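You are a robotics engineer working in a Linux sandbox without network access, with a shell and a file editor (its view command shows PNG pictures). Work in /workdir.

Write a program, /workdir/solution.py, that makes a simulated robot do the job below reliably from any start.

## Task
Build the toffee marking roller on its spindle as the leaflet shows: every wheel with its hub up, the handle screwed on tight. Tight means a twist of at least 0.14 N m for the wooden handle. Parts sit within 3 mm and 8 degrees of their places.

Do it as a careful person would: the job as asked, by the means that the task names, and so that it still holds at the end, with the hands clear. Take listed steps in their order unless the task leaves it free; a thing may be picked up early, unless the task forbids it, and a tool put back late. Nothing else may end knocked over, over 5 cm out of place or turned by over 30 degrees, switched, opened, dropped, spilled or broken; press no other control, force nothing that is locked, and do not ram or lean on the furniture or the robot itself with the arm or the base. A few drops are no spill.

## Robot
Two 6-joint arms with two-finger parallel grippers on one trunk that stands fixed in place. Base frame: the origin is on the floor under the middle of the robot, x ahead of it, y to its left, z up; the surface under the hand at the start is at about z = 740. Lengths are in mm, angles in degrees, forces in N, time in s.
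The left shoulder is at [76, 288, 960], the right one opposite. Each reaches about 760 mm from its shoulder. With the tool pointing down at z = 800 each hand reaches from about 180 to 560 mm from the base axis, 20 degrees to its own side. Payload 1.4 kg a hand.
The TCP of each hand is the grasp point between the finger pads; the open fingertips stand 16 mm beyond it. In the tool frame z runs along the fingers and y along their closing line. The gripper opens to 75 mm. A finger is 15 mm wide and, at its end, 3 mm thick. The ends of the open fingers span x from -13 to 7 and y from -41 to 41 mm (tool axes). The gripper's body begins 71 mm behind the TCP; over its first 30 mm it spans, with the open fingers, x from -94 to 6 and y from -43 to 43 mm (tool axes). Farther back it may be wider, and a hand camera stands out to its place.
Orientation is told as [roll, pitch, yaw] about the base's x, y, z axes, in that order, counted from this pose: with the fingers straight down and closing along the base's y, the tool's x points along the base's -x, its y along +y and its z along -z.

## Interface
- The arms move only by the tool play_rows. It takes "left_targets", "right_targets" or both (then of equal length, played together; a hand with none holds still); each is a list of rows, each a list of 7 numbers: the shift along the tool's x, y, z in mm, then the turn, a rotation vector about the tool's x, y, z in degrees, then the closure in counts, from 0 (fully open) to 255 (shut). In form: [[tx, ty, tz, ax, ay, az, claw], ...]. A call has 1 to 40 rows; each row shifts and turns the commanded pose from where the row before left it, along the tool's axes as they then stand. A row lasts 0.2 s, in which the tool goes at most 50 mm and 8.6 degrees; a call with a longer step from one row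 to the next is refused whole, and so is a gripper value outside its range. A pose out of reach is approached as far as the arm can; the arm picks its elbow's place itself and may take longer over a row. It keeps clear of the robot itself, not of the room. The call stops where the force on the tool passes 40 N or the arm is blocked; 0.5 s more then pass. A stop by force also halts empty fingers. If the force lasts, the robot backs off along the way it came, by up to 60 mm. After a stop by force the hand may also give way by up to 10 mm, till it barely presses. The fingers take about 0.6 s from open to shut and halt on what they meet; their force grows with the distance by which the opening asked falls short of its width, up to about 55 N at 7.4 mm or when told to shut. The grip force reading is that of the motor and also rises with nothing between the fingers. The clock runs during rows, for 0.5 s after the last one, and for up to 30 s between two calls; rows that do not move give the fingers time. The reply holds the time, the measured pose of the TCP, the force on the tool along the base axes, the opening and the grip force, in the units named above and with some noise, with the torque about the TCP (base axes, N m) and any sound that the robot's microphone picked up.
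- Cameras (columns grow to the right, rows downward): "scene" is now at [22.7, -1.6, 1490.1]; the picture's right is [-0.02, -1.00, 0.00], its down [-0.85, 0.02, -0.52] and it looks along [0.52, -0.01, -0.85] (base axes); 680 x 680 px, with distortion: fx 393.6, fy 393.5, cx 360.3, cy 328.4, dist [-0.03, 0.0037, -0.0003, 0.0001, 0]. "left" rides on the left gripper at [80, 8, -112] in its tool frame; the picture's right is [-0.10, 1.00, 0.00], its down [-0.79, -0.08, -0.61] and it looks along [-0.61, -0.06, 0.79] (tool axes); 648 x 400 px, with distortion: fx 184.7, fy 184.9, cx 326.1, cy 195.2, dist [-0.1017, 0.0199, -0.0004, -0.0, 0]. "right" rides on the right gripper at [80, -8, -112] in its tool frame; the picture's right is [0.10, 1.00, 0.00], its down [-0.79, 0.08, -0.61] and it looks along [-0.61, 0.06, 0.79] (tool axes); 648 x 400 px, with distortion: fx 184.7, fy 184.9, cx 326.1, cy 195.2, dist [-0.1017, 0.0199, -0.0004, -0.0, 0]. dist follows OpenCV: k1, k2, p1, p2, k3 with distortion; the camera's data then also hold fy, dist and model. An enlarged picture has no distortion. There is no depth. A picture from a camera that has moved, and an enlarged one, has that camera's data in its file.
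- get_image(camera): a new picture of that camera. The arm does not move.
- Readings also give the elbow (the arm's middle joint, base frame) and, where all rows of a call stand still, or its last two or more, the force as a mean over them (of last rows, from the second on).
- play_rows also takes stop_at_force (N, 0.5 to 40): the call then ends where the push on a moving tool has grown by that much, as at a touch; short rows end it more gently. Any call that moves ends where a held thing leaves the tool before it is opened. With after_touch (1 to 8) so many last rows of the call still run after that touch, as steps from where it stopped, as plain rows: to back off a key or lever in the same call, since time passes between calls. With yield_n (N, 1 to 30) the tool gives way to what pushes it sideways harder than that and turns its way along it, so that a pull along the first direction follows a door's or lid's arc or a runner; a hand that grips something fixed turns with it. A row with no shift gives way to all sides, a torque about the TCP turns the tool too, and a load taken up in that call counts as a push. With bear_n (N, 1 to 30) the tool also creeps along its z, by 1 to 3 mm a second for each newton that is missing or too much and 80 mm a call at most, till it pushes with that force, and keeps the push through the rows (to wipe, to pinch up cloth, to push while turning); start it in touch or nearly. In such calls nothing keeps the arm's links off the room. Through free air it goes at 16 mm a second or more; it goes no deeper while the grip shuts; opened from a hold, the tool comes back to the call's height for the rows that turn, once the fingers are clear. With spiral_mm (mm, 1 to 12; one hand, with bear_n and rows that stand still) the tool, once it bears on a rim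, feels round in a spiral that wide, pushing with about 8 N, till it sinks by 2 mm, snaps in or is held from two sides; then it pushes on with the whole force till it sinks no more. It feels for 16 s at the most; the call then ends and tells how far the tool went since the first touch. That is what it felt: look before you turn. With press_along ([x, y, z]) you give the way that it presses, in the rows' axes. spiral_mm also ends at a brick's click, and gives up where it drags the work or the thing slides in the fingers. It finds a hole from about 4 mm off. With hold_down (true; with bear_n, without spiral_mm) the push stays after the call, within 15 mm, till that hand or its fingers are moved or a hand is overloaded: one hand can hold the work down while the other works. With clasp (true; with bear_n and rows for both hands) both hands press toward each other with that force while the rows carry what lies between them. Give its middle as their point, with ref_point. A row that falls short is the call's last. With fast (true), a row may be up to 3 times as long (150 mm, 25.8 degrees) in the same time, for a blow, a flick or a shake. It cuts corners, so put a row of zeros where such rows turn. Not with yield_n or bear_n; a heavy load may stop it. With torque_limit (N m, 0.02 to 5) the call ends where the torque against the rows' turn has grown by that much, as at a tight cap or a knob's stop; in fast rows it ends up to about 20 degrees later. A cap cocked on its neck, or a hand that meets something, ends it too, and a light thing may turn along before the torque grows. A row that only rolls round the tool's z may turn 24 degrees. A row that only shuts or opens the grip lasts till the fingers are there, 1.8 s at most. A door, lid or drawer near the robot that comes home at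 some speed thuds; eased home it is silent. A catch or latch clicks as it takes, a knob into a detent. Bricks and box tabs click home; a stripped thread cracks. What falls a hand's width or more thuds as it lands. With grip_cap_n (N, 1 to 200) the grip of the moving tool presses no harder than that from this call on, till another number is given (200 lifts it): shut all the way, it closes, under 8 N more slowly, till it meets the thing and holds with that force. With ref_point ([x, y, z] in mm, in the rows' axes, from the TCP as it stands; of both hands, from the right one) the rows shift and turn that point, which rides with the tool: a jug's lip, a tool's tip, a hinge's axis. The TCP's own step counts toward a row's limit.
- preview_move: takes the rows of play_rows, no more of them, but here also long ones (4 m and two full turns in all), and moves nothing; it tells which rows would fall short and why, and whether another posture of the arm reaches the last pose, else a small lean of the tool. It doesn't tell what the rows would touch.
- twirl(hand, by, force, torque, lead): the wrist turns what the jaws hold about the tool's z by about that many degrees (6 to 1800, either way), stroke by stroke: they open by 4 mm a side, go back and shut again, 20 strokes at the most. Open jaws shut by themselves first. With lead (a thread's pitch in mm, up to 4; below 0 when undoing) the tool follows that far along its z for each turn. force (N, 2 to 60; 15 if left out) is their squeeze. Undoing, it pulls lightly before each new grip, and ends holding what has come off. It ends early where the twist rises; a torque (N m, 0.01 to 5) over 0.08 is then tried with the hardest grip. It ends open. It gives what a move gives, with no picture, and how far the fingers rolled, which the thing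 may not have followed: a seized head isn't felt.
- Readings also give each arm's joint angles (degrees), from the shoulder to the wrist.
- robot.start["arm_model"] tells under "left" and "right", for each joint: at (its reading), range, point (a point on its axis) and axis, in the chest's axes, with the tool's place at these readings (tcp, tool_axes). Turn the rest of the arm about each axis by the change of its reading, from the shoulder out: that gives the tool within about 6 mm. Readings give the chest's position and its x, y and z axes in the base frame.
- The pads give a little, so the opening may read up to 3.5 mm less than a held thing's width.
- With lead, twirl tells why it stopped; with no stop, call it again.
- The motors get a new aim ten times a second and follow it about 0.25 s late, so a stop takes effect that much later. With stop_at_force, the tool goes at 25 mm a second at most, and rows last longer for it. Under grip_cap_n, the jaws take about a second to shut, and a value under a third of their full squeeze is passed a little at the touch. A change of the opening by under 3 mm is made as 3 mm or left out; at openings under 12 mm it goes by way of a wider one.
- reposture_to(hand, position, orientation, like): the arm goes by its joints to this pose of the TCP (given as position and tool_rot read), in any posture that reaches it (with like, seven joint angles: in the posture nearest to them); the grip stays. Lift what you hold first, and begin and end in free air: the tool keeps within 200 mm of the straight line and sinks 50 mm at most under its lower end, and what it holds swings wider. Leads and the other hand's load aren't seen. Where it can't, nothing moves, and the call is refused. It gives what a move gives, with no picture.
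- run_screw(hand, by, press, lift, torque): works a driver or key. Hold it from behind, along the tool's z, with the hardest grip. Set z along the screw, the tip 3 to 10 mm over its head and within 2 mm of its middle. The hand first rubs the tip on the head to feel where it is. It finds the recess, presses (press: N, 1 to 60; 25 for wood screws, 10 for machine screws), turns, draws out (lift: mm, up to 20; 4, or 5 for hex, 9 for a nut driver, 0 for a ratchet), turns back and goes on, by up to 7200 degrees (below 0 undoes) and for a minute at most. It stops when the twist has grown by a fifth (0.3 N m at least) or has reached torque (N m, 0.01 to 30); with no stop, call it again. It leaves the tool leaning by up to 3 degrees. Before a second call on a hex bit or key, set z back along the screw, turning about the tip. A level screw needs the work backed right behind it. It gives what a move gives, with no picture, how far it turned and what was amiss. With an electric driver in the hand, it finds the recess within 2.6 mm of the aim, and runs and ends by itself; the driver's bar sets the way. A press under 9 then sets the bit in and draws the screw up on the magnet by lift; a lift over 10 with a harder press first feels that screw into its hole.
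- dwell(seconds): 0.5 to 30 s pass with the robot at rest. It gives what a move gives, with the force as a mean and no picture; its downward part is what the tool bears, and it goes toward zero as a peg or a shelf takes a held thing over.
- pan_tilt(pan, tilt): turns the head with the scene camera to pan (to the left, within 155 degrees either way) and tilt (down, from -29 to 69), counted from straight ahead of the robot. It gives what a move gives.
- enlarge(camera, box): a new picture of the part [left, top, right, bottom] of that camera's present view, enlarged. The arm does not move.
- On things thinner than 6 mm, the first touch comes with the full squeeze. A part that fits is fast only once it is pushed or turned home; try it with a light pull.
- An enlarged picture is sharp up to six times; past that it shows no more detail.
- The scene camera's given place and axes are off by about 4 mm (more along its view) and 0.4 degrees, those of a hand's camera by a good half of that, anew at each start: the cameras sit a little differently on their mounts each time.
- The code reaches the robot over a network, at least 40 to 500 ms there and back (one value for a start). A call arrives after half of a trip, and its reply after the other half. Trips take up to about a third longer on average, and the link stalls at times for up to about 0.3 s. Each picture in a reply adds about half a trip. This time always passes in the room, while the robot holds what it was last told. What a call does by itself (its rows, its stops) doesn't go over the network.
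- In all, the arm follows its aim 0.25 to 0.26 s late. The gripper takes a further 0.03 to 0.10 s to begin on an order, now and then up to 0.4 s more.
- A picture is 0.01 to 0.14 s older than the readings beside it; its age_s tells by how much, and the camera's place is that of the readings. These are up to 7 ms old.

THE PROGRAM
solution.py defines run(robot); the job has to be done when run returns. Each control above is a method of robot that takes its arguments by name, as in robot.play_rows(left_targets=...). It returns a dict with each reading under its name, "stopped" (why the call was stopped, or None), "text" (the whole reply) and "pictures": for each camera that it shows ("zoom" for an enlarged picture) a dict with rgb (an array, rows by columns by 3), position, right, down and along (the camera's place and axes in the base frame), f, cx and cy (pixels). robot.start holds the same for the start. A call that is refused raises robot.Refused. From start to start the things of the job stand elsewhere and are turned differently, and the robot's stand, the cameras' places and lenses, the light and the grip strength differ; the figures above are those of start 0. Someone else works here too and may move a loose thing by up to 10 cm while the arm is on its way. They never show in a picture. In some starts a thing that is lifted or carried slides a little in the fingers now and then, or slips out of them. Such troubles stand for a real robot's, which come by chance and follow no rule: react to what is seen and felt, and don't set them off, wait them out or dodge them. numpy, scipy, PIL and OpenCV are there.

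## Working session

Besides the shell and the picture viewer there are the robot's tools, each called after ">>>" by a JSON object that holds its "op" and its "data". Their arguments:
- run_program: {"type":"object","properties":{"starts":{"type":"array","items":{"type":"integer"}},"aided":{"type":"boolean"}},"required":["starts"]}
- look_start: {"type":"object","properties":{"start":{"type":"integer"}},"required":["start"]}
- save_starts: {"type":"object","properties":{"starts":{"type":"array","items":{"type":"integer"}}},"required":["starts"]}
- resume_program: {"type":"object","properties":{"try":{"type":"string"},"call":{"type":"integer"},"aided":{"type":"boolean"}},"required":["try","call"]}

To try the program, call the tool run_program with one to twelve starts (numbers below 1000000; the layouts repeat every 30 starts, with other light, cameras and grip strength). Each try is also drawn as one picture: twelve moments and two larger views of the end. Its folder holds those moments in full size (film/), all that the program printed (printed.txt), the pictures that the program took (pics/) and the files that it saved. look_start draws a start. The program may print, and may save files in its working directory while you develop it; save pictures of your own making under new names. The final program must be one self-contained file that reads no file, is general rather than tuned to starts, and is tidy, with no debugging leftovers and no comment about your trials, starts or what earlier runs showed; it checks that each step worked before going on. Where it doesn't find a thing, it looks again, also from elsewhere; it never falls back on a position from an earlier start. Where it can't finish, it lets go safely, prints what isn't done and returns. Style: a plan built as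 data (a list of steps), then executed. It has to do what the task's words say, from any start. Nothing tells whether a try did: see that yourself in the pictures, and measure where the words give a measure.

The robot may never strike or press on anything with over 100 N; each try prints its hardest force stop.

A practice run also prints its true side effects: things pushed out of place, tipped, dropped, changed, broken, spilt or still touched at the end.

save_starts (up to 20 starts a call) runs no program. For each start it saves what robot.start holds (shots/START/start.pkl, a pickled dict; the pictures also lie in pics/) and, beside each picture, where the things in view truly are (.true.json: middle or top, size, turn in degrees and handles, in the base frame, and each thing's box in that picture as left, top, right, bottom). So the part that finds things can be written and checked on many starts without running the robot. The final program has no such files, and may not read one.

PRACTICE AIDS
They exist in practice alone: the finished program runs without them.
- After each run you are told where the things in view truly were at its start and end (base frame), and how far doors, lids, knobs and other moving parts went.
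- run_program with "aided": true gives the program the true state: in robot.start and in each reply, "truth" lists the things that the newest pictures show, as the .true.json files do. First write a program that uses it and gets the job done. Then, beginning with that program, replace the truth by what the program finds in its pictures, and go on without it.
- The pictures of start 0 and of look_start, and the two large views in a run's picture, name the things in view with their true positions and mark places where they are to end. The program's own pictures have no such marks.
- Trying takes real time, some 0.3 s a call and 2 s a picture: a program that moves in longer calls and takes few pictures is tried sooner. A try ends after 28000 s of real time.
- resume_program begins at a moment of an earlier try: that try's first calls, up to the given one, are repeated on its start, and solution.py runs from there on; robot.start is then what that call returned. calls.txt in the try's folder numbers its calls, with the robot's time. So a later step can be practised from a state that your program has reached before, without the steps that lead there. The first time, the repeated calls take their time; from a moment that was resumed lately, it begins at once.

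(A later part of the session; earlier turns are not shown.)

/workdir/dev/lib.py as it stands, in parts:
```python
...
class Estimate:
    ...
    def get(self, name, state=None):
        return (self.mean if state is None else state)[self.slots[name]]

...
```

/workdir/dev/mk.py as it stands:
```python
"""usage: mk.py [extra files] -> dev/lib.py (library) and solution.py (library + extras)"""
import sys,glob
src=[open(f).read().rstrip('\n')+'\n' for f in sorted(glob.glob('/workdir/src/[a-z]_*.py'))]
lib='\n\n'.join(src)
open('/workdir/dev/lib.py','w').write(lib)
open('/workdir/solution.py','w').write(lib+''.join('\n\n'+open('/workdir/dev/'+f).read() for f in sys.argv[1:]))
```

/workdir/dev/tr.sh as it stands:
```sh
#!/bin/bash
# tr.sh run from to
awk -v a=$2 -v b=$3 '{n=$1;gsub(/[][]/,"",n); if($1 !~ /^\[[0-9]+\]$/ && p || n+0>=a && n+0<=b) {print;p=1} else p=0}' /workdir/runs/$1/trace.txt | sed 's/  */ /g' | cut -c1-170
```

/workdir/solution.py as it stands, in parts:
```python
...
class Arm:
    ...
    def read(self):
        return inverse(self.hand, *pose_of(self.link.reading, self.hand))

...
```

```bash
cd /workdir/dev; cat ../src/i_builder.py | sed -n 270,520p; cat ../src/j_main.py
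```

```text
            self.set_down(arm, to_mount=True)
        elif self.errand:
            self.errand = None
            self.survey()
        while len(self.tried) < 3:
            chooser = Chooser(bench)
            tucked = [part for part in bench.parts if 0 < (bench.place(part) - bench.stand)[0]
                      and norm(bench.place(part) - bench.stand) < 105
                      and not chooser.direct(part, bench.place(part), part.yaw)]
            if not (ways := chooser.any_grasps(tucked)):
                break
            self.set_down(self.take(ways), to_mount=True)
        self.tried = []

    def fetch(self, kind):
        """Takes a part so that it can be mounted, moving it to a better place first if need be; gives the arm."""
        bench = self.bench
        for _ in range(3):
            if not any(part.kind == kind for part in bench.parts):
                self.survey()
                self.search()
            chooser, parts = Chooser(bench), [part for part in bench.parts if part.kind == kind]
            if not parts:
                raise Trouble(f"no {NAMES[kind]} was found")
            if ways := [(part, grasp) for part in parts for grasp in chooser.direct(part, bench.place(part), part.yaw)]:
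                return self.take(ways)
            if not (ways := chooser.any_grasps(parts)):
                raise Trouble(f"no hand gets at the {NAMES[kind]}")
            self.set_down(self.take(ways), to_mount=True)
        raise Trouble(f"the {NAMES[kind]} could not be brought within reach")

    # ----- mounting

    def post_watcher(self, arm, azimuth):
        """Brings the other hand's camera to look at the tip from across; gives the hands that can look."""
        watcher, tip, chooser = self.other(arm), self.bench.tip, Chooser(self.bench)
        poses = lowering(arm.hold.upright(tip, azimuth), chooser.depth)
        later = [q for pose in (*poses, backed_off(poses[-1])) if (q := inverse(arm.hand, *pose)) is not None]
        watcher.grip(75)
        pose = chooser.vantage(watcher.hand, tip, 45, self.gap(watcher, later),
                               lambda its: 40 * abs(cos_sin(its - azimuth)[1]))
        if pose is None:
            self.park(watcher)
            return [arm.hand]
        self.go(watcher, pose)
        return [arm.hand, watcher.hand]

    def collar_shift(self, view, screens):
        """How far across and up from its place a view shows the collar on top of the stack, or None."""
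        bench = self.bench
        if bench.stack[-1:] != ["collar"]:
            return None
        foot = bench.stand + (bench.seat - HEIGHT["collar"]) * UP
        fit = fit_from_side(view, SHAPES["collar"], EYE, foot, 9, 8, screens)
        return fit.values[:2] if fit.score > 0.4 else None

    def sight_mismatch(self, camera, arm):
        """From one camera: its level axis, the held part's fit, and the rod's shift and score."""
        bench, kind = self.bench, arm.hold.kind
        axes, foot = arm.hold.part_pose(arm.tool)
        reach = RADIUS[kind] + 6
        view = bench.zoom(camera, [*corners(foot + HEIGHT[kind] / 2 * UP, (reach, reach, HEIGHT[kind] / 2 + 6)),
                                   bench.tip - 45 * UP])
        fingers = arm.fingers(1.0 if camera == arm.hand else 2.5) + self.other(arm).fingers(3)
        held = fit_from_side(view, SHAPES[kind], axes, foot, 7 if camera == arm.hand else 12, 9, fingers)
        foot = foot + side_axes(view, foot)[:, :2] @ held.values[:2]
        screens, frame = fingers + SHAPES[kind].screens(axes, foot, 2), side_axes(view, bench.tip)
        collar = self.collar_shift(view, screens)
        shift, doubt = (np.zeros(2), 6.0) if collar is None else (collar, 1.5)
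        rest, score = find_rod(view, bench.tip + frame[:, :2] @ shift, doubt, screens + bench.stack_screens(2))
        return frame[:, 0], held, shift[0] + rest, score

    def find_aim(self, arm, cameras):
        """The point to which the held part's foot has to go to meet the rod; corrects the hold by the way."""
        hold, tool = arm.hold, arm.tool
        axes, foot = hold.part_pose(tool)
        rows, shifts, leans, sunk = [], [], [], 0.0
        for camera in cameras:
            across, held, rod_shift, rod_score = self.sight_mismatch(camera, arm)
            if held.score > 0.3 and rod_score > 0.5:
                rows.append(across)
                shifts.append(rod_shift - held.values[0])
                leans.append(held.values[2])
                sunk += held.values[1] * (camera == arm.hand)
        if not rows:
            raise Trouble(f"the {NAMES[hold.kind]} and the rod were not seen together")
        rows = np.array(rows)
        shift, lean = (np.linalg.solve(rows.T @ rows + doubt * EYE, rows.T @ seen)
                       for seen, doubt in ((shifts, 0.005), (leans, 0.3)))
        arm.hold = hold_at(hold.kind, (turn(np.cross(UP, lean)) @ axes, foot + sunk * UP), tool)
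        return self.bench.tip + shift

    def engage(self, arm):
        """Brings the held part onto the spindle's tip."""
        errand, kind, tip = self.errand, arm.hold.kind, self.bench.tip
        ways = [(merit, arm.hand, azimuth) for merit, azimuth in Chooser(self.bench).mountings(arm.hand, arm.hold)]
        if not ways:
            self.set_down(arm, to_mount=True)
            raise Trouble(f"the {NAMES[kind]} cannot be mounted as it was held")
        azimuth = self.untried(ways, "mounting")[2]
        errand.azimuth, errand.aim = azimuth, tip
        self.go(arm, arm.hold.upright(tip + OVER_TIP * UP, azimuth))
        cameras = self.post_watcher(arm, azimuth)
        self.check_grip(arm)
        aim = self.find_aim(arm, cameras)
        arm.glide(arm.hold.upright(aim + 10 * UP, azimuth))
        allowance = np.zeros(3)  # for how the arm gives when its strain is taken off
        for tolerance in (1.1, 1.2, 1.3, 1.4, 1.5):
            arm.settle(arm.hold.upright(aim + allowance + 6 * UP, azimuth), arm.hold.foot, (0.7, 0.7, 2))
            allowance = (0.6 * (aim + allowance - arm.point(arm.hold.foot)) * (1, 1, 0)).clip(-1, 1)
            aim = self.find_aim(arm, cameras)
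            if norm((arm.point(arm.hold.foot) - aim)[:2]) < tolerance:
                break
        else:
            raise Trouble(f"the {NAMES[kind]} did not line up with the rod")
        errand.hold, errand.aim = arm.hold, aim
        arm.settle(arm.hold.upright(aim - 5 * UP, azimuth), arm.hold.foot, (1, 1, 3), tries=4)
        self.check_grip(arm)

    def seen_on_spindle(self, arm, kind, slack=0):
        """Whether a hand's camera shows a part on the next seat of the spindle, or up to slack above it."""
        bench = self.bench
        foot, reach = bench.stand + (bench.seat + slack / 2) * UP, RADIUS[kind] + 8
        view = bench.zoom(arm.hand, corners(foot + HEIGHT[kind] / 2 * UP, (reach, reach, HEIGHT[kind] / 2 + 12)))
        screens = arm.fingers(2) + Shape([ROD]).screens(EYE, bench.stand)
        fit = fit_from_side(view, SHAPES[kind], EYE, foot, 7, 10 + slack / 2, screens)
        foot = foot + side_axes(view, foot)[:, :2] @ fit.values[:2]
        collar = self.collar_shift(view, screens + SHAPES[kind].screens(EYE, foot))
        shift, tolerance = (0, 7) if collar is None else (collar[1], 4.5)
        return fit.score > 0.3 and -5 < foot[2] - shift - TABLE - bench.seat < tolerance + slack

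    def landed(self, arm, kind):
        """Whether a part that left the fingers is on the spindle; if it is not, it has to be on the table."""
        seat = self.bench.stand + self.bench.seat * UP
        for looker in (arm, self.other(arm)) if self.errand.aim is not None else ():
            if pose := Chooser(self.bench).vantage(looker.hand, seat, 50, self.gap(looker), lambda azimuth: 0):
                looker.grip(75)
                self.go(looker, pose)
                if self.seen_on_spindle(looker, kind, slack=12 * (kind == "handle")):
                    return True
        self.survey()
        self.search()
        if kind in self.bench.missing():
            raise Trouble(f"the {NAMES[kind]} is lost")
        return False

    def slide_on(self, arm):
        """Takes the part down the rod and lets it go just above its seat."""
        errand, kind = self.errand, arm.hold.kind
        first, *rest = lowering(arm.hold.upright(errand.aim, errand.azimuth), Chooser(self.bench).depth)
        arm.glide(first)
        if arm.tool[0][2] > first[0][2] + 10:
            raise Trouble(f"the {NAMES[kind]} did not go down the rod")
        arm.hold = None
        if rest:
            arm.grip(0, grip_cap_n=PIVOT_GRIP)
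            arm.glide(*rest)
        self.let_go(arm, 50)
        arm.glide(backed_off(arm.tool))
        if not self.seen_on_spindle(arm, kind):
            raise Trouble(f"the {NAMES[kind]} is not seen on its seat")

    @staticmethod
    def feel_in(arm, pose, level):
        """Circles about a pose until the held handle has sunk over the rod's tip, to below a level."""
        radii = [1.5, 2.5, 3.5]
        while arm.point(arm.hold.foot)[2] > level:
            if not radii:
                raise Trouble("the handle did not go onto the rod")
            arm.glide(*[(pose[0] + shift, pose[1]) for shift in circle(radii.pop(0), 0, 8)], pose)

    def screw_on(self, arm):
        """Screws the handle on stroke by stroke, with a grip so light that it cams open when it is tight."""
        hold, aim = self.errand.hold, self.errand.aim
        start = hold.upright(aim - 12 * UP, self.errand.azimuth)
        self.park(self.other(arm))
        if not arm.hold:
            arm.grip(55)
            self.go(arm, backed_off(start))
        arm.glide(start)
        if arm.hold:
            self.feel_in(arm, start, aim[2] - 3)
        arm.hold, start = None, raised(start, arm.tool[0][2] - start[0][2])
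        for _ in range(32):
            arm.grip(0, grip_cap_n=SCREW_GRIP)
            closed = arm.opening
            if closed < 15:
                raise Trouble("the handle is not in the fingers")
            for angle in np.arange(30, STROKE + 1, 30):
                arm.glide(*[swung(start, aim, back - angle) for back in (20, 10, 0)], every=2)
                closed = min(closed, arm.opening)
                if arm.opening > closed + 1.5 and abs(self.link.reading[arm.hand + "_ft_torque"][2]) > TIGHT:
                    self.let_go(arm, 55)
                    arm.glide(backed_off(arm.tool))
                    if not self.seen_on_spindle(arm, "handle"):
                        raise Trouble("the handle is not seen down on the collar")
                    return
            arm.grip(48)
            arm.glide(*[swung(start, aim, -angle) for angle in np.arange(STROKE - 10, -1, -10)], every=2)
        raise Trouble("the handle did not get tight")

    def mount(self, kind):
        """Puts a part on the spindle, going on from wherever an earlier attempt has left it."""
        arm = self.errand and self.arms[self.errand.grasp.hand]
        if not arm or arm.hold or not self.landed(arm, kind):
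            if not (arm and arm.hold):
                self.errand = None
                arm = self.fetch(kind)
            self.engage(arm)
            if kind != "handle":
                self.slide_on(arm)
        if kind == "handle":
            self.screw_on(arm)
        self.bench.stack.append(kind)
        self.errand, self.tried = None, []

    # ----- after a trouble

    def get_clear(self, arm):
        """Takes a hand that was interrupted into free air; it keeps a part that it still carries."""
        if not self.grips(arm):
            self.let_go(arm, max(arm.opening, 37 if arm.tool[0][2] < TABLE + 60 else 55))
        x, y, z = arm.point(arm.hold.foot if arm.hold else CORNER) - self.bench.tip
        if math.hypot(x, y) < 35 and z < 80:
            arm.glide(raised(arm.tool, max(OVER_TIP - z, 0)) if arm.hold else backed_off(arm.tool))
        elif arm.tool[0][2] < TABLE + 50:
            arm.glide(raised(arm.tool, HOVER))

    def recover(self):
        """Frees the hands and, unless a part is on its way, looks over the table again."""
        if self.bench.leaflet is not None:
            for arm in self.arms.values():
                self.get_clear(arm)
            if not self.errand:
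                self.survey()

    def withdraw(self):
        """Puts down what is held and takes the hands away."""
        if self.bench.leaflet is not None:
            for arm in self.arms.values():
                if arm.hold:
                    self.set_down(arm, to_mount=False)
            self.clear_hands()
# ---------------------------------------------------------------------------------------------
# The plan
# ---------------------------------------------------------------------------------------------

ATTEMPTS = 9


@dataclass
class Step:
    text: str
    skill: object
    arguments: tuple = ()


PREPARATION = [
    Step("raise the arms", Builder.raise_arms),
    Step("find the stand and read the leaflet", Builder.find_stand_and_leaflet),
    Step("find the parts", Builder.survey),
    Step("calibrate the left arm", Builder.calibrate, ("left",)),
    Step("calibrate the right arm", Builder.calibrate, ("right",)),
    Step("look for hidden parts", Builder.search),
    Step("make room behind the stand", Builder.free_stand),
]
WITHDRAWAL = Step("take the hands away", Builder.withdraw)


def assembly(spacers):
    """The leaflet's steps: wheels with its spacers between them, then the collar and the handle."""
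    kinds = ["wheel", *itertools.chain(*[(spacer, "wheel") for spacer in spacers]), "collar"]
    return [*[Step(f"slide on a {NAMES[kind]}", Builder.mount, (kind,)) for kind in kinds],
            Step("screw the handle on tight", Builder.mount, ("handle",))]


def attempt(skill, *arguments):
    """Runs a skill and tells whether it worked."""
    try:
        skill(*arguments)
    except (Trouble, ArithmeticError, ValueError, TypeError, cv2.error) as trouble:
        print("Trouble:", trouble)
        return False
    return True


def execute(builder, steps):
    """Does the steps in order, recovering between attempts; gives the texts of those that are not done."""
    for index, step in enumerate(steps):
        for _ in range(ATTEMPTS):
            if attempt(step.skill, builder, *step.arguments):
                break
            attempt(builder.recover)
        else:
            return [step.text for step in steps[index:]]
    return []


def run(robot):
    builder = Builder(robot)
    undone = execute(builder, PREPARATION)
    undone += ["build the roller"] if undone else execute(builder, assembly(builder.spacers))
    undone += execute(builder, [WITHDRAWAL])
    print("Not done: " + "; ".join(undone) if undone else "The roller is built.")
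```

```bash
cd /workdir/dev; ./tr.sh 030_start115 689 760;  grep -n "" ../runs/030_start115/calls.txt | sed -n 605,618p | cut -c1-260
```

```text
[689] side right handle [5.8 0.6 0.4] score 0.58 seen 0.72
[689] side right collar [ 3. 1.9 -0.3] score 0.63 seen 1.00
[689] side right rod [-0.2 0. 0. ] score 1.10 seen 1.00
[689] aim [4.1 5.2 0. ] foot-aim [-0.2 -0.6 6.1] tilt 88.3 TRUE [-1. -1. 4.] 0
[692] settle True 3 [-0.6 -0.5 0.4] [-0.3, 1.1, 0.2]
[694] handle depth -7.399321454396045
605:605 774.3 s enlarge
606:606 774.5 s enlarge
607:607 775.8 s play_rows
608:608 777.0 s play_rows
609:609 778.1 s play_rows
610:610 779.3 s play_rows
611:611 780.1 s play_rows
612:612 784.7 s play_rows
613:613 786.0 s play_rows
614:614 789.0 s play_rows
615:615 792.0 s play_rows
616:616 795.0 s play_rows
617:617 796.4 s play_rows
618:618 797.2 s play_rows
```

```bash
cd /workdir/dev; cat x0.py | head -150; ls ../runs/030_start115 | head; cat ../src/f_motion.py | sed -n 120,280p
```

```text
import pickle,time as _time,traceback,sys as _sys
np.set_printoptions(precision=1,suppress=True,linewidth=200)
LOG=[];NPIC=[0];TRUTH=[None];_out=open('trace.txt','w');EV=[]
def T(*a): print(f'[{len(LOG)}]',*a,file=_out,flush=True)
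_call=Link.call
def _logged(self,control,**k):
    r=_call(self,control,**k)
    LOG.append((control,k,{a:b for a,b in r.items() if a not in('pictures','text')},list(r.get('pictures',{}))))
    if r.get('pictures'): TRUTH[0]=r.get('truth')
    if r.get('stopped') or 'heard' in r or 'out of reach' in r['text']: T('   !!',control,r.get('stopped'),r.get('heard'),[(a,r[a]) for a in r if 'reach' in a])
    return r
Link.call=_logged
def save():
    pickle.dump(LOG,open('log.pkl','wb'));pickle.dump(EV,open('ev.pkl','wb'))
def _wrap(owner,name,after=None,before=None):
    f=owner[name] if isinstance(owner,dict) else getattr(owner,name)
    def g(*a,**k):
        if before: before(*a,**k)
        try: r=f(*a,**k)
        except Trouble as e:
            if not hasattr(e,'told'): e.told=1;T('  TROUBLE in',name,e)
            raise
        if after: after(r,*a,**k)
        return r
    if isinstance(owner,dict): owner[name]=g
    else: setattr(owner,name,g)
def _near(kind,P):
    c=[t for t in TRUTH[0] or [] if kind in t['name'] and 'leaflet' not in t['name']]
    return min(c,key=lambda t:norm(np.array(t['centre'])-P)) if c else None
def _vs(v): return dict(n=len(LOG),camera=v.camera,position=v.position,axes=v.axes)
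def _scr(s): return [(x.points,a,o,g) for x,a,o,g in s]
_G=globals();LAST={}
def _side(r,view,shape,axes,origin,ra,ru,screens,*_):
    nm=[k for k,v in SHAPES.items() if v is shape] or ['rod'];EV.append(('side',_vs(view),nm[0],axes,origin,ra,ru,_scr(screens),r.values,r.score))
    T('      side',view.camera,nm[0],r.values,f'score {r.score:.2f} seen {r.seen:.2f}')
_wrap(_G,'fit_from_side',_side)
_wrap(_G,'find_rod',lambda r,v,tip,d,s:_side(Fit(np.array([r[0],0,0]),r[1],1),v,UPPER_ROD,EYE,tip,8,0,s))
def _lr(r,view,find,screens):
    if not r: T('    not right',find.kind,f'{find.score:.2f}')
    EV.append(('look',_vs(view),find.kind,find.place,find.yaw,_scr(screens),find.score));LAST['look']=find
_wrap(_G,'looks_right',_lr)
_wrap(_G,'fit_stand',lambda r,v,g,*a:T('  stand',v.camera,f'{r[0]:.2f}',r[1][1],turn_of(r[1][0])))
_wrap(Bench,'take_bearings',lambda r,*a:T('  bearings',r))
_wrap(Bench,'scan',lambda r,s,cam,*a:T('  scan',cam,[p.name+('' if p.yaw is None else '~') for p in r],'missing',s.missing()))
_wrap(Builder,'learn_fingers',lambda r,s,a:T('  fingers',a.hand,r,s.estimate.get((a.hand,'camera'))))
_wrap(Builder,'look_at',lambda r,s,a,p:T('    look',p.name,f"{LAST['look'].score:.2f}" if 'look' in LAST else 'hidden','fit-pred',LAST['look'].place-LAST['pl'] if 'look' in LAST else '','allow',r,'corner-place',a.point(CORNER)-s.bench.place(p),p.yaw or ''),lambda s,a,p:(LAST.pop('look',0),LAST.update(pl=s.bench.place(p))))
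_wrap(Builder,'pick',lambda r,s,p,g:T('    picked',s.arms[g.hand].opening,s.arms[g.hand].hold.foot,round(s.arms[g.hand].hold.tilt,1)),lambda s,p,g:T('  pick',p.name,s.bench.place(p),g.hand,f'az {g.azimuth:.0f} tilt {g.tilt:.0f} lean {g.lean:.0f} along {g.along:.0f} merit {g.merit:.0f}'))
_wrap(Builder,'set_down',None,lambda s,a,**k:T('  set down',k))
_wrap(Chooser,'setting_down',lambda r,*a:T('    spot',r and r[:2]))
_wrap(Builder,'seen_on_spindle',lambda r,*a,**k:T('    seated',r))
_wrap(Builder,'get_clear',None,lambda s,a:T('  get_clear',a.hand,a.opening,a.tool[0]-s.bench.stand,bool(a.hold)))
def _aim(r,s,a,cams):
    h=LAST['h']=a.hold;ax,foot=h.part_pose(a.tool);t=_near(h.kind,foot);sp=_near('spindle',s.bench.tip)
    T('    aim',r-s.bench.tip,'foot-aim',foot-r,'tilt',round(h.tilt,1),*(('TRUE',np.array(t['centre'])-(*sp['centre'][:2],1010+HEIGHT[h.kind]/2),t['tilt']) if t and sp else()))
_wrap(Builder,'find_aim',_aim)
_wrap(Arm,'settle',lambda r,a,pose,off,*x,**k:T('      settle',r,len(LOG)-LAST['n'],a.point(off)-pose[0]-pose[1]@off,a.link.reading[a.hand+'_ft_force']),lambda *a,**k:LAST.update(n=len(LOG)))
_wrap(Builder,'post_watcher',lambda r,s,a,az:T('    watcher',r,round(az),round(azimuth_of(s.other(a).tool)),s.other(a).tool[0]-s.bench.tip))
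_wrap(Builder,'mount',lambda r,s,k:T('  DONE',k,s.link.reading['time']),lambda s,k:T('MOUNT',k))
_wrap(Arm,'grip',None,lambda a,o,**k:k.get('grip_cap_n')==SCREW_GRIP and 'sc' not in LAST and(LAST.update(sc=1),T('    handle depth',a.point(LAST['h'].foot)[2]-1010)))
for _n in('go','park','engage','slide_on','screw_on','calibrate','fetch','landed','recover','withdraw'): _wrap(Builder,_n)

def attempt(skill,*a):
    try: skill(*a)
    except Exception as e:
        if not isinstance(e,Trouble): T(traceback.format_exc());print('BUG',repr(e))
        else: T('TROUBLE',e);print(f'[{len(LOG)}]',str(e)[:110])
        save();return False
    save();return True
_wrap(_G,'grey_parts',lambda r,v,ot,s,*a:r and T('    collar find',r[0].place,f"{r[0].score:.2f} seen {SHAPES['collar'].outline(v,*r[0].pose,s)[2]:.2f}"))
calls.txt
ev.pkl
film
film.png
log.pkl
pics
printed.txt
solution.py
trace.txt
            return head + middle + tail
    return None


class Link:
    """The robot with its latest readings."""

    def __init__(self, robot):
        self.robot, self.reading = robot, robot.start

    def call(self, control, **arguments):
        try:
            reply = getattr(self.robot, control)(**arguments)
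        except self.robot.Refused as refusal:
            raise Trouble(f"{control} was refused: {refusal}") from refusal
        if "left_position" in reply:
            self.reading = reply
        return reply


class Arm:
    """One arm. Paths and poses are true ones; only `read` and `command` are in the motors' terms."""

    def __init__(self, hand, link, estimate):
        self.hand, self.link, self.estimate = hand, link, estimate
        self.command, self.claw, self.hold = None, 0, None

    @property
    def read(self):
        return inverse(self.hand, *pose_of(self.link.reading, self.hand))

    @property
    def joints(self):
        return self.read + self.estimate.joint_error(self.hand, self.read)

    @property
    def tool(self):
        return forward(self.hand, self.joints)

    @property
    def opening(self):
        return self.link.reading[self.hand + "_width"]

    def point(self, offset):
        tcp, axes = self.tool
        return tcp + axes @ offset

    def tool_balls(self):
        balls = hand_balls(self.hand, self.opening)
        return np.vstack([balls, self.hold.balls]) if self.hold else balls

    def fingers(self, grow=1.0):
        return finger_screens(self.tool, self.opening, grow)

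    def anchor(self):
        """Sets the command to where the arm stands, so that rows count from a known pose."""
        here = self.read
        tcp, axes = forward(self.hand, here)
        angles = Rotation.from_matrix(axes @ TOOL_DOWN).as_euler("xyz", degrees=True)
        self.link.call("reposture_to", hand=self.hand, position=tcp.tolist(), orientation=angles.tolist(),
                       like=list(self.link.reading[self.hand + "_joint angles"]))
        self.command = here

    def strain(self):
        """How far the command leads each joint, in dead bands."""
        if self.command is None:
            self.anchor()
        band, middle = friction(self.hand, self.read)
        return (self.command - self.read - middle) / band

    def leading(self, reading, strain):
        band, middle = friction(self.hand, reading)
        return reading + middle + strain * band

    def play(self, commands, still=0, **options):
        """Runs through commanded joint angles; raises Trouble where it does not get to their end."""
        if self.command is None:
            self.anchor()
        commands, rows = [self.command, *commands], []
        for before, after in zip(commands, commands[1:]):
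            (tcp0, axes0), (tcp, axes) = forward(self.hand, before), forward(self.hand, after)
            spin = turn_of(axes0.T @ axes)
            count = max(1, math.ceil(max(norm(tcp - tcp0) / 48, norm(spin) / 8.4)))
            rows += [[*((tcp - tcp0) @ axes0 @ turn(spin * k / count) / count).tolist(),
                      *(spin / count).tolist(), self.claw] for k in range(count)]
        rows += [[0] * 6 + [self.claw]] * still
        self.command = None
        for first in range(0, len(rows), 40):
            reply = self.link.call("play_rows", **{self.hand + "_targets": rows[first:first + 40]}, **options)
            if reply["stopped"]:
                self.command = self.read if "now the measured one" in reply["stopped"] else None
                raise Stopped(reply["stopped"])
            if any("out of reach" in key for key in reply):
                if len(commands) > 1:
                    raise Trouble(f"the {self.hand} arm fell short")
                return
        self.command = commands[-1]

    def follow(self, path, every=1):
        """Follows a path, slowly near its ends, with the command leading each joint by its friction."""
        strain, commands = self.strain().clip(-1, 1), []
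        readings = [self.read] + [self.estimate.reading_for(self.hand, q) for q in path]
        for before, after in zip(readings, readings[1:]):
            strain = (strain + 6 * (after - before)).clip(-1, 1)
            commands.append(self.leading(after, strain))
        self.play([command for index, command in enumerate(commands)
                   if index % every == 0 or not 2 < index < len(commands) - 4], still=2)

    def glide(self, *poses, every=1):
        """Goes straight from one tool pose to the next."""
        path = [self.joints]
        for pose in poses:
            leg = straight_path(self.hand, path[-1], *pose)
            if leg is None:
                raise Trouble(f"the {self.hand} arm cannot go straight there")
            path += leg
        self.follow(path[1:], every)

    def grip(self, opening, **options):
        self.claw = int(round(255 * (1 - opening / 75)))
        self.play([], still=1, **options)

    def settle(self, pose, offset, within, lean=1.0, tries=14):
        """Nudges the joints towards a tool pose till a point of the tool is in place; tells whether it is.

        Joints stick and slip, so each nudge uses the few of them that promise the least error.
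        """
        target, axes = pose[0] + pose[1] @ offset, pose[1]
        weights = 1 / np.array([*within, lean, lean, 3 * lean])
        pushed, boldness = np.zeros(6), np.full(6, 0.75)
        for attempt in range(tries + 1):
            tcp, now, points, joint_axes = chain(self.hand, self.joints)
            point = tcp + now @ offset
            error = np.r_[target - point, turn_of(axes @ now.T)] * weights
            if abs(error).max() < 1 or attempt == tries:
                self.relax()
                return abs(error).max() < 1
            slopes = np.c_[np.radians(np.cross(joint_axes, point - points)), joint_axes].T * weights[:, None]

            def outcome(chosen):
                part, least, step = slopes[:, chosen], LEAST_STEP[chosen], np.zeros(6)
                step[chosen] = wish = np.linalg.solve(part.T @ part + 0.02 * np.eye(len(chosen)), part.T @ error)
                likely = np.sign(wish) * np.maximum(abs(wish), 0.85 * least)
                return norm(error - part @ likely) ** 2 + norm(part * least / 3) ** 2, step

            step = min(map(outcome, JOINT_SETS), key=lambda result: result[0])[1]
            way, strain, band = np.sign(step), self.strain(), friction(self.hand, self.read)[0]
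            boldness[way * pushed < 0] *= 0.6
            wanted, fresh = abs(step) / band, boldness + abs(step) / band
            further = way * strain + np.maximum(0.6 * wanted, 0.4 * LEAST_STEP / band)
            push = np.where(way == pushed, further, fresh).clip(None, wanted + 2)
            command = self.leading(self.read, np.where(way, way * push, strain.clip(-0.35, 0.35)))
            self.play([(self.command + 3 * command) / 4, command], still=1)
            pushed = way

    def relax(self):
        """Takes the strain off the joints, so that they do not creep."""
        self.play([self.leading(self.read, self.strain().clip(-0.3, 0.3))])
```

```bash
cd /workdir/dev; python3 - <<'E'
import pickle,numpy as np
np.set_printoptions(precision=1,suppress=True,linewidth=200)
L=pickle.load(open('../runs/030_start115/log.pkl','rb'))
for rng in (range(601,617),range(639,652),range(661,673),range(686,698)):
  for i in rng:
    c,k,r,p=L[i]
    if c!='play_rows' and c!='reposture_to':
        t=[x for x in (r.get('truth') or []) if 'handle' in x['name']]
        print(i+1,c,t and (t[0]['centre'],t[0].get('tilt')));continue
    h='left' if 'left_targets' in k else 'right'
    print(i+1,c,h,len(k.get(h+'_targets',[])),np.array(r['left_position']),np.array(r['left_tool_rot']),np.array(r['left_ft_force']),r['left_width'])
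  print()
E
grep -h "handle depth" ../runs/0{24,25,26,27,28,30}*/trace.txt 2>/dev/null | awk '{printf "%.1f ", $4}'; echo; grep -c "did not go onto" ../runs/0{2,3}*/printed.txt | grep -v ":0"
```

```text
602 enlarge ([530.0, -50.0, 1055.0], 2)
603 play_rows left 3 [ 525.   -51.2 1064.3] [ 51.2 -88.1 -41.7] [ 0.6 -0.9 -0.4] 23.2
604 play_rows left 1 [ 525.1  -51.4 1064.3] [ 51.5 -88.1 -42. ] [-1.2  0.6 -0.3] 23.2
605 enlarge ([530.0, -52.0, 1055.0], 1)
606 enlarge ([530.0, -52.0, 1055.0], 1)
607 play_rows left 3 [ 524.6  -51.5 1059.3] [ 13.3 -88.5  -3.8] [-0.5 -0.8  2.3] 23.2
608 play_rows left 3 [ 524.8  -51.4 1059.1] [  4.4 -88.6   5.1] [-0.7 -1.6  3.3] 23.2
609 play_rows left 3 [ 525.   -51.4 1059. ] [ -1.3 -88.6  10.8] [ 0.1 -0.5  4.4] 23.2
610 play_rows left 3 [ 525.2  -51.3 1058.8] [ -3.  -88.7  12.6] [-0.1 -1.8  3.5] 23.2
611 play_rows left 1 [ 525.2  -51.1 1059.6] [ -8.5 -88.7  18.1] [-0.7  0.7  1.4] 23.2
612 play_rows right 19 [ 525.3  -51.  1059.7] [ -8.9 -88.7  18.4] [-0.2  0.6  0.6] 23.2
613 play_rows left 4 [ 525.8  -52.  1059.1] [-66.6 -88.5  75.9] [ 0.  -0.8  3.4] 23.2
614 play_rows left 12 [ 525.8  -51.3 1060.1] [-66.1 -88.3  75.5] [ 1.9 -2.5  1.5] 23.2
615 play_rows left 12 [ 526.8  -51.1 1060.6] [-68.3 -88.3  77.6] [ 4.2 -4.5  2.2] 23.2
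616 play_rows left 12 [ 526.1  -50.6 1060.6] [-71.4 -88.2  80.7] [ 3.2 -5.5  1.7] 23.2
617 play_rows left 4 [ 526.8  -50.6 1073.4] [-52.6 -88.5  62. ] [-0.1 -1.  -3.9] 23.2

640 enlarge ([529.0, -51.0, 1057.0], 1)
641 enlarge ([529.0, -51.0, 1057.0], 1)
642 play_rows left 3 [ 525.2  -51.4 1059.6] [ -0.3 -87.8   9.4] [ 0.2 -0.2  2.9] 23.2
643 play_rows left 3 [ 525.3  -51.1 1059.9] [-11.6 -88.   20.7] [ 1.3 -2.4  2.4] 23.2
644 play_rows left 3 [ 526.   -50.9 1059.7] [-38.9 -88.1  47.9] [ 1.4 -2.8  4.3] 23.2
645 play_rows left 3 [ 525.8  -50.9 1059.7] [-42.3 -88.2  51.3] [ 1.7 -4.1  3.6] 23.2
646 play_rows left 1 [ 525.8  -50.9 1060.1] [-44.9 -88.1  53.9] [-0.1 -0.3  1.3] 23.2
647 play_rows right 20 [ 525.8  -51.1 1060.1] [-44.8 -88.1  53.8] [0.8 0.2 0.5] 23.2
648 play_rows left 4 [ 525.6  -50.7 1058.7] [-39.6 -88.2  48.8] [ 1.1 -1.9  5.5] 23.2
649 play_rows left 12 [ 525.9  -50.5 1060.3] [-59.4 -88.   68.5] [ 3.1 -3.9  1.6] 23.2
650 play_rows left 12 [ 526.5  -50.5 1060.5] [-63.7 -87.9  72.9] [ 3.6 -5.   1.9] 23.2
651 play_rows left 12 [ 526.6  -50.8 1060.7] [-59.4 -87.8  68.6] [ 4.2 -5.6  1.2] 23.2
652 play_rows left 4 [ 527.8  -50.5 1074.4] [-35.1 -88.1  44.4] [ 0.2 -0.3 -3.6] 23.2

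662 play_rows left 1 [ 518.2  -54.6 1066.7] [ 42.7 -87.3 -14.1] [-0.2  0.3 -0.1] 23.2
663 enlarge ([526.0, -51.0, 1056.0], 0)
664 play_rows left 3 [ 517.6  -54.7 1060.5] [ 42.3 -87.4 -12.7] [-1.   1.4  1.8] 23.2
665 play_rows left 3 [ 518.3  -55.1 1060.6] [ 35.  -87.8  -5.2] [-4.1  8.  -0.1] 23.2
666 play_rows left 3 [ 517.2  -53.7 1060.9] [ 51.1 -87.4 -21.3] [ 1.6 -1.3  1. ] 23.2
667 play_rows left 3 [ 518.2  -55.4 1060.6] [ 29.6 -88.2   0.2] [-2.4  4.5  0.5] 23.2
668 play_rows left 1 [ 518.6  -55.3 1061.1] [ 20.1 -88.3   9.8] [-1.2  2.5  0.6] 23.2
669 play_rows left 4 [ 518.4  -55.5 1061.4] [ -2.  -88.6  31.6] [ 4.5 -5.2  3.7] 23.2
670 play_rows left 12 [ 517.6  -53.8 1061.3] [  5.2 -88.7  24.6] [ 3.6 -4.7  1.9] 23.2
671 play_rows left 12 [ 519.1  -54.  1061.7] [ -3.9 -88.8  33.7] [ 5.4 -7.4  3. ] 23.2
672 play_rows left 12 [ 519.4  -54.3 1061.7] [-12.6 -88.8  42.3] [ 3.6 -5.6  1.5] 23.2
673 play_rows left 4 [ 519.3  -55.  1078.1] [ 16.7 -88.7  12.8] [-0.1  0.1 -3.3] 23.2

687 play_rows left 1 [ 527.7  -49.3 1064.6] [ 38.1 -87.9 -49.1] [ 0.3 -0.4 -0.7] 23.2
688 enlarge ([529.0, -51.0, 1055.0], 0)
689 enlarge ([529.0, -51.0, 1055.0], 0)
690 play_rows left 3 [ 527.3  -48.2 1057.7] [ 29.7 -88.  -40.6] [ 0.2 -0.5  1.9] 23.2
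691 play_rows left 3 [ 527.7  -48.8 1053.6] [ 30.6 -87.8 -41.5] [ 0.7 -0.4  1.8] 23.2
692 play_rows left 1 [ 527.5  -49.1 1053.8] [ 30.6 -87.8 -41.4] [-0.3  1.1  0.2] 23.2
693 play_rows right 22 [ 527.5  -49.  1053.5] [ 30.5 -87.7 -41.3] [-1.3  0.1 -0.2] 23.2
694 play_rows left 3 [ 528.1  -48.1 1050.9] [ 31.4 -88.1 -42.2] [-0.9  0.   4.3] 23.2
695 play_rows left 1 [ 528.6  -48.4 1050.8] [ 31.1 -88.6 -42. ] [-0.6  0.6  2.5] 23.8
696 play_rows left 11 [ 534.   -47.7 1051.5] [ 44.3 -88.3 -85.4] [-3.3  1.3 -1.3] 23.8
697 play_rows left 11 [ 537.3  -49.2 1051.1] [  48.4  -88.2 -119.7] [-7.1  1.7 -1.4] 23.8
698 play_rows left 11 [ 538.8  -52.2 1050.5] [  44.1  -87.6 -145.3] [-9.1  0.8 -1.8] 23.8

-7.8 -6.9 -6.8 -7.5 -7.3 -8.7 -7.7 -6.2 -5.2 -8.0 -6.9 -6.3 -6.8 -6.9 -6.8 -6.8 -7.0 -7.3 -7.7 -7.4 -8.8 -6.5 -7.0 -8.2 -6.9 -6.3 -8.6 
../runs/023_start29/printed.txt:1
../runs/025_start18/printed.txt:1
../runs/030_start115/printed.txt:3
```

```bash
cd /workdir/dev; python3 mk.py; awk 'length>120' ../solution.py; python3 -c "import ast;ast.parse(open('../solution.py').read())"; grep -n "open(\|pickle\|truth" ../solution.py; wc ../solution.py; cp ../solution.py final_031.py
```

```text
  2177  12284 102771 ../solution.py
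```

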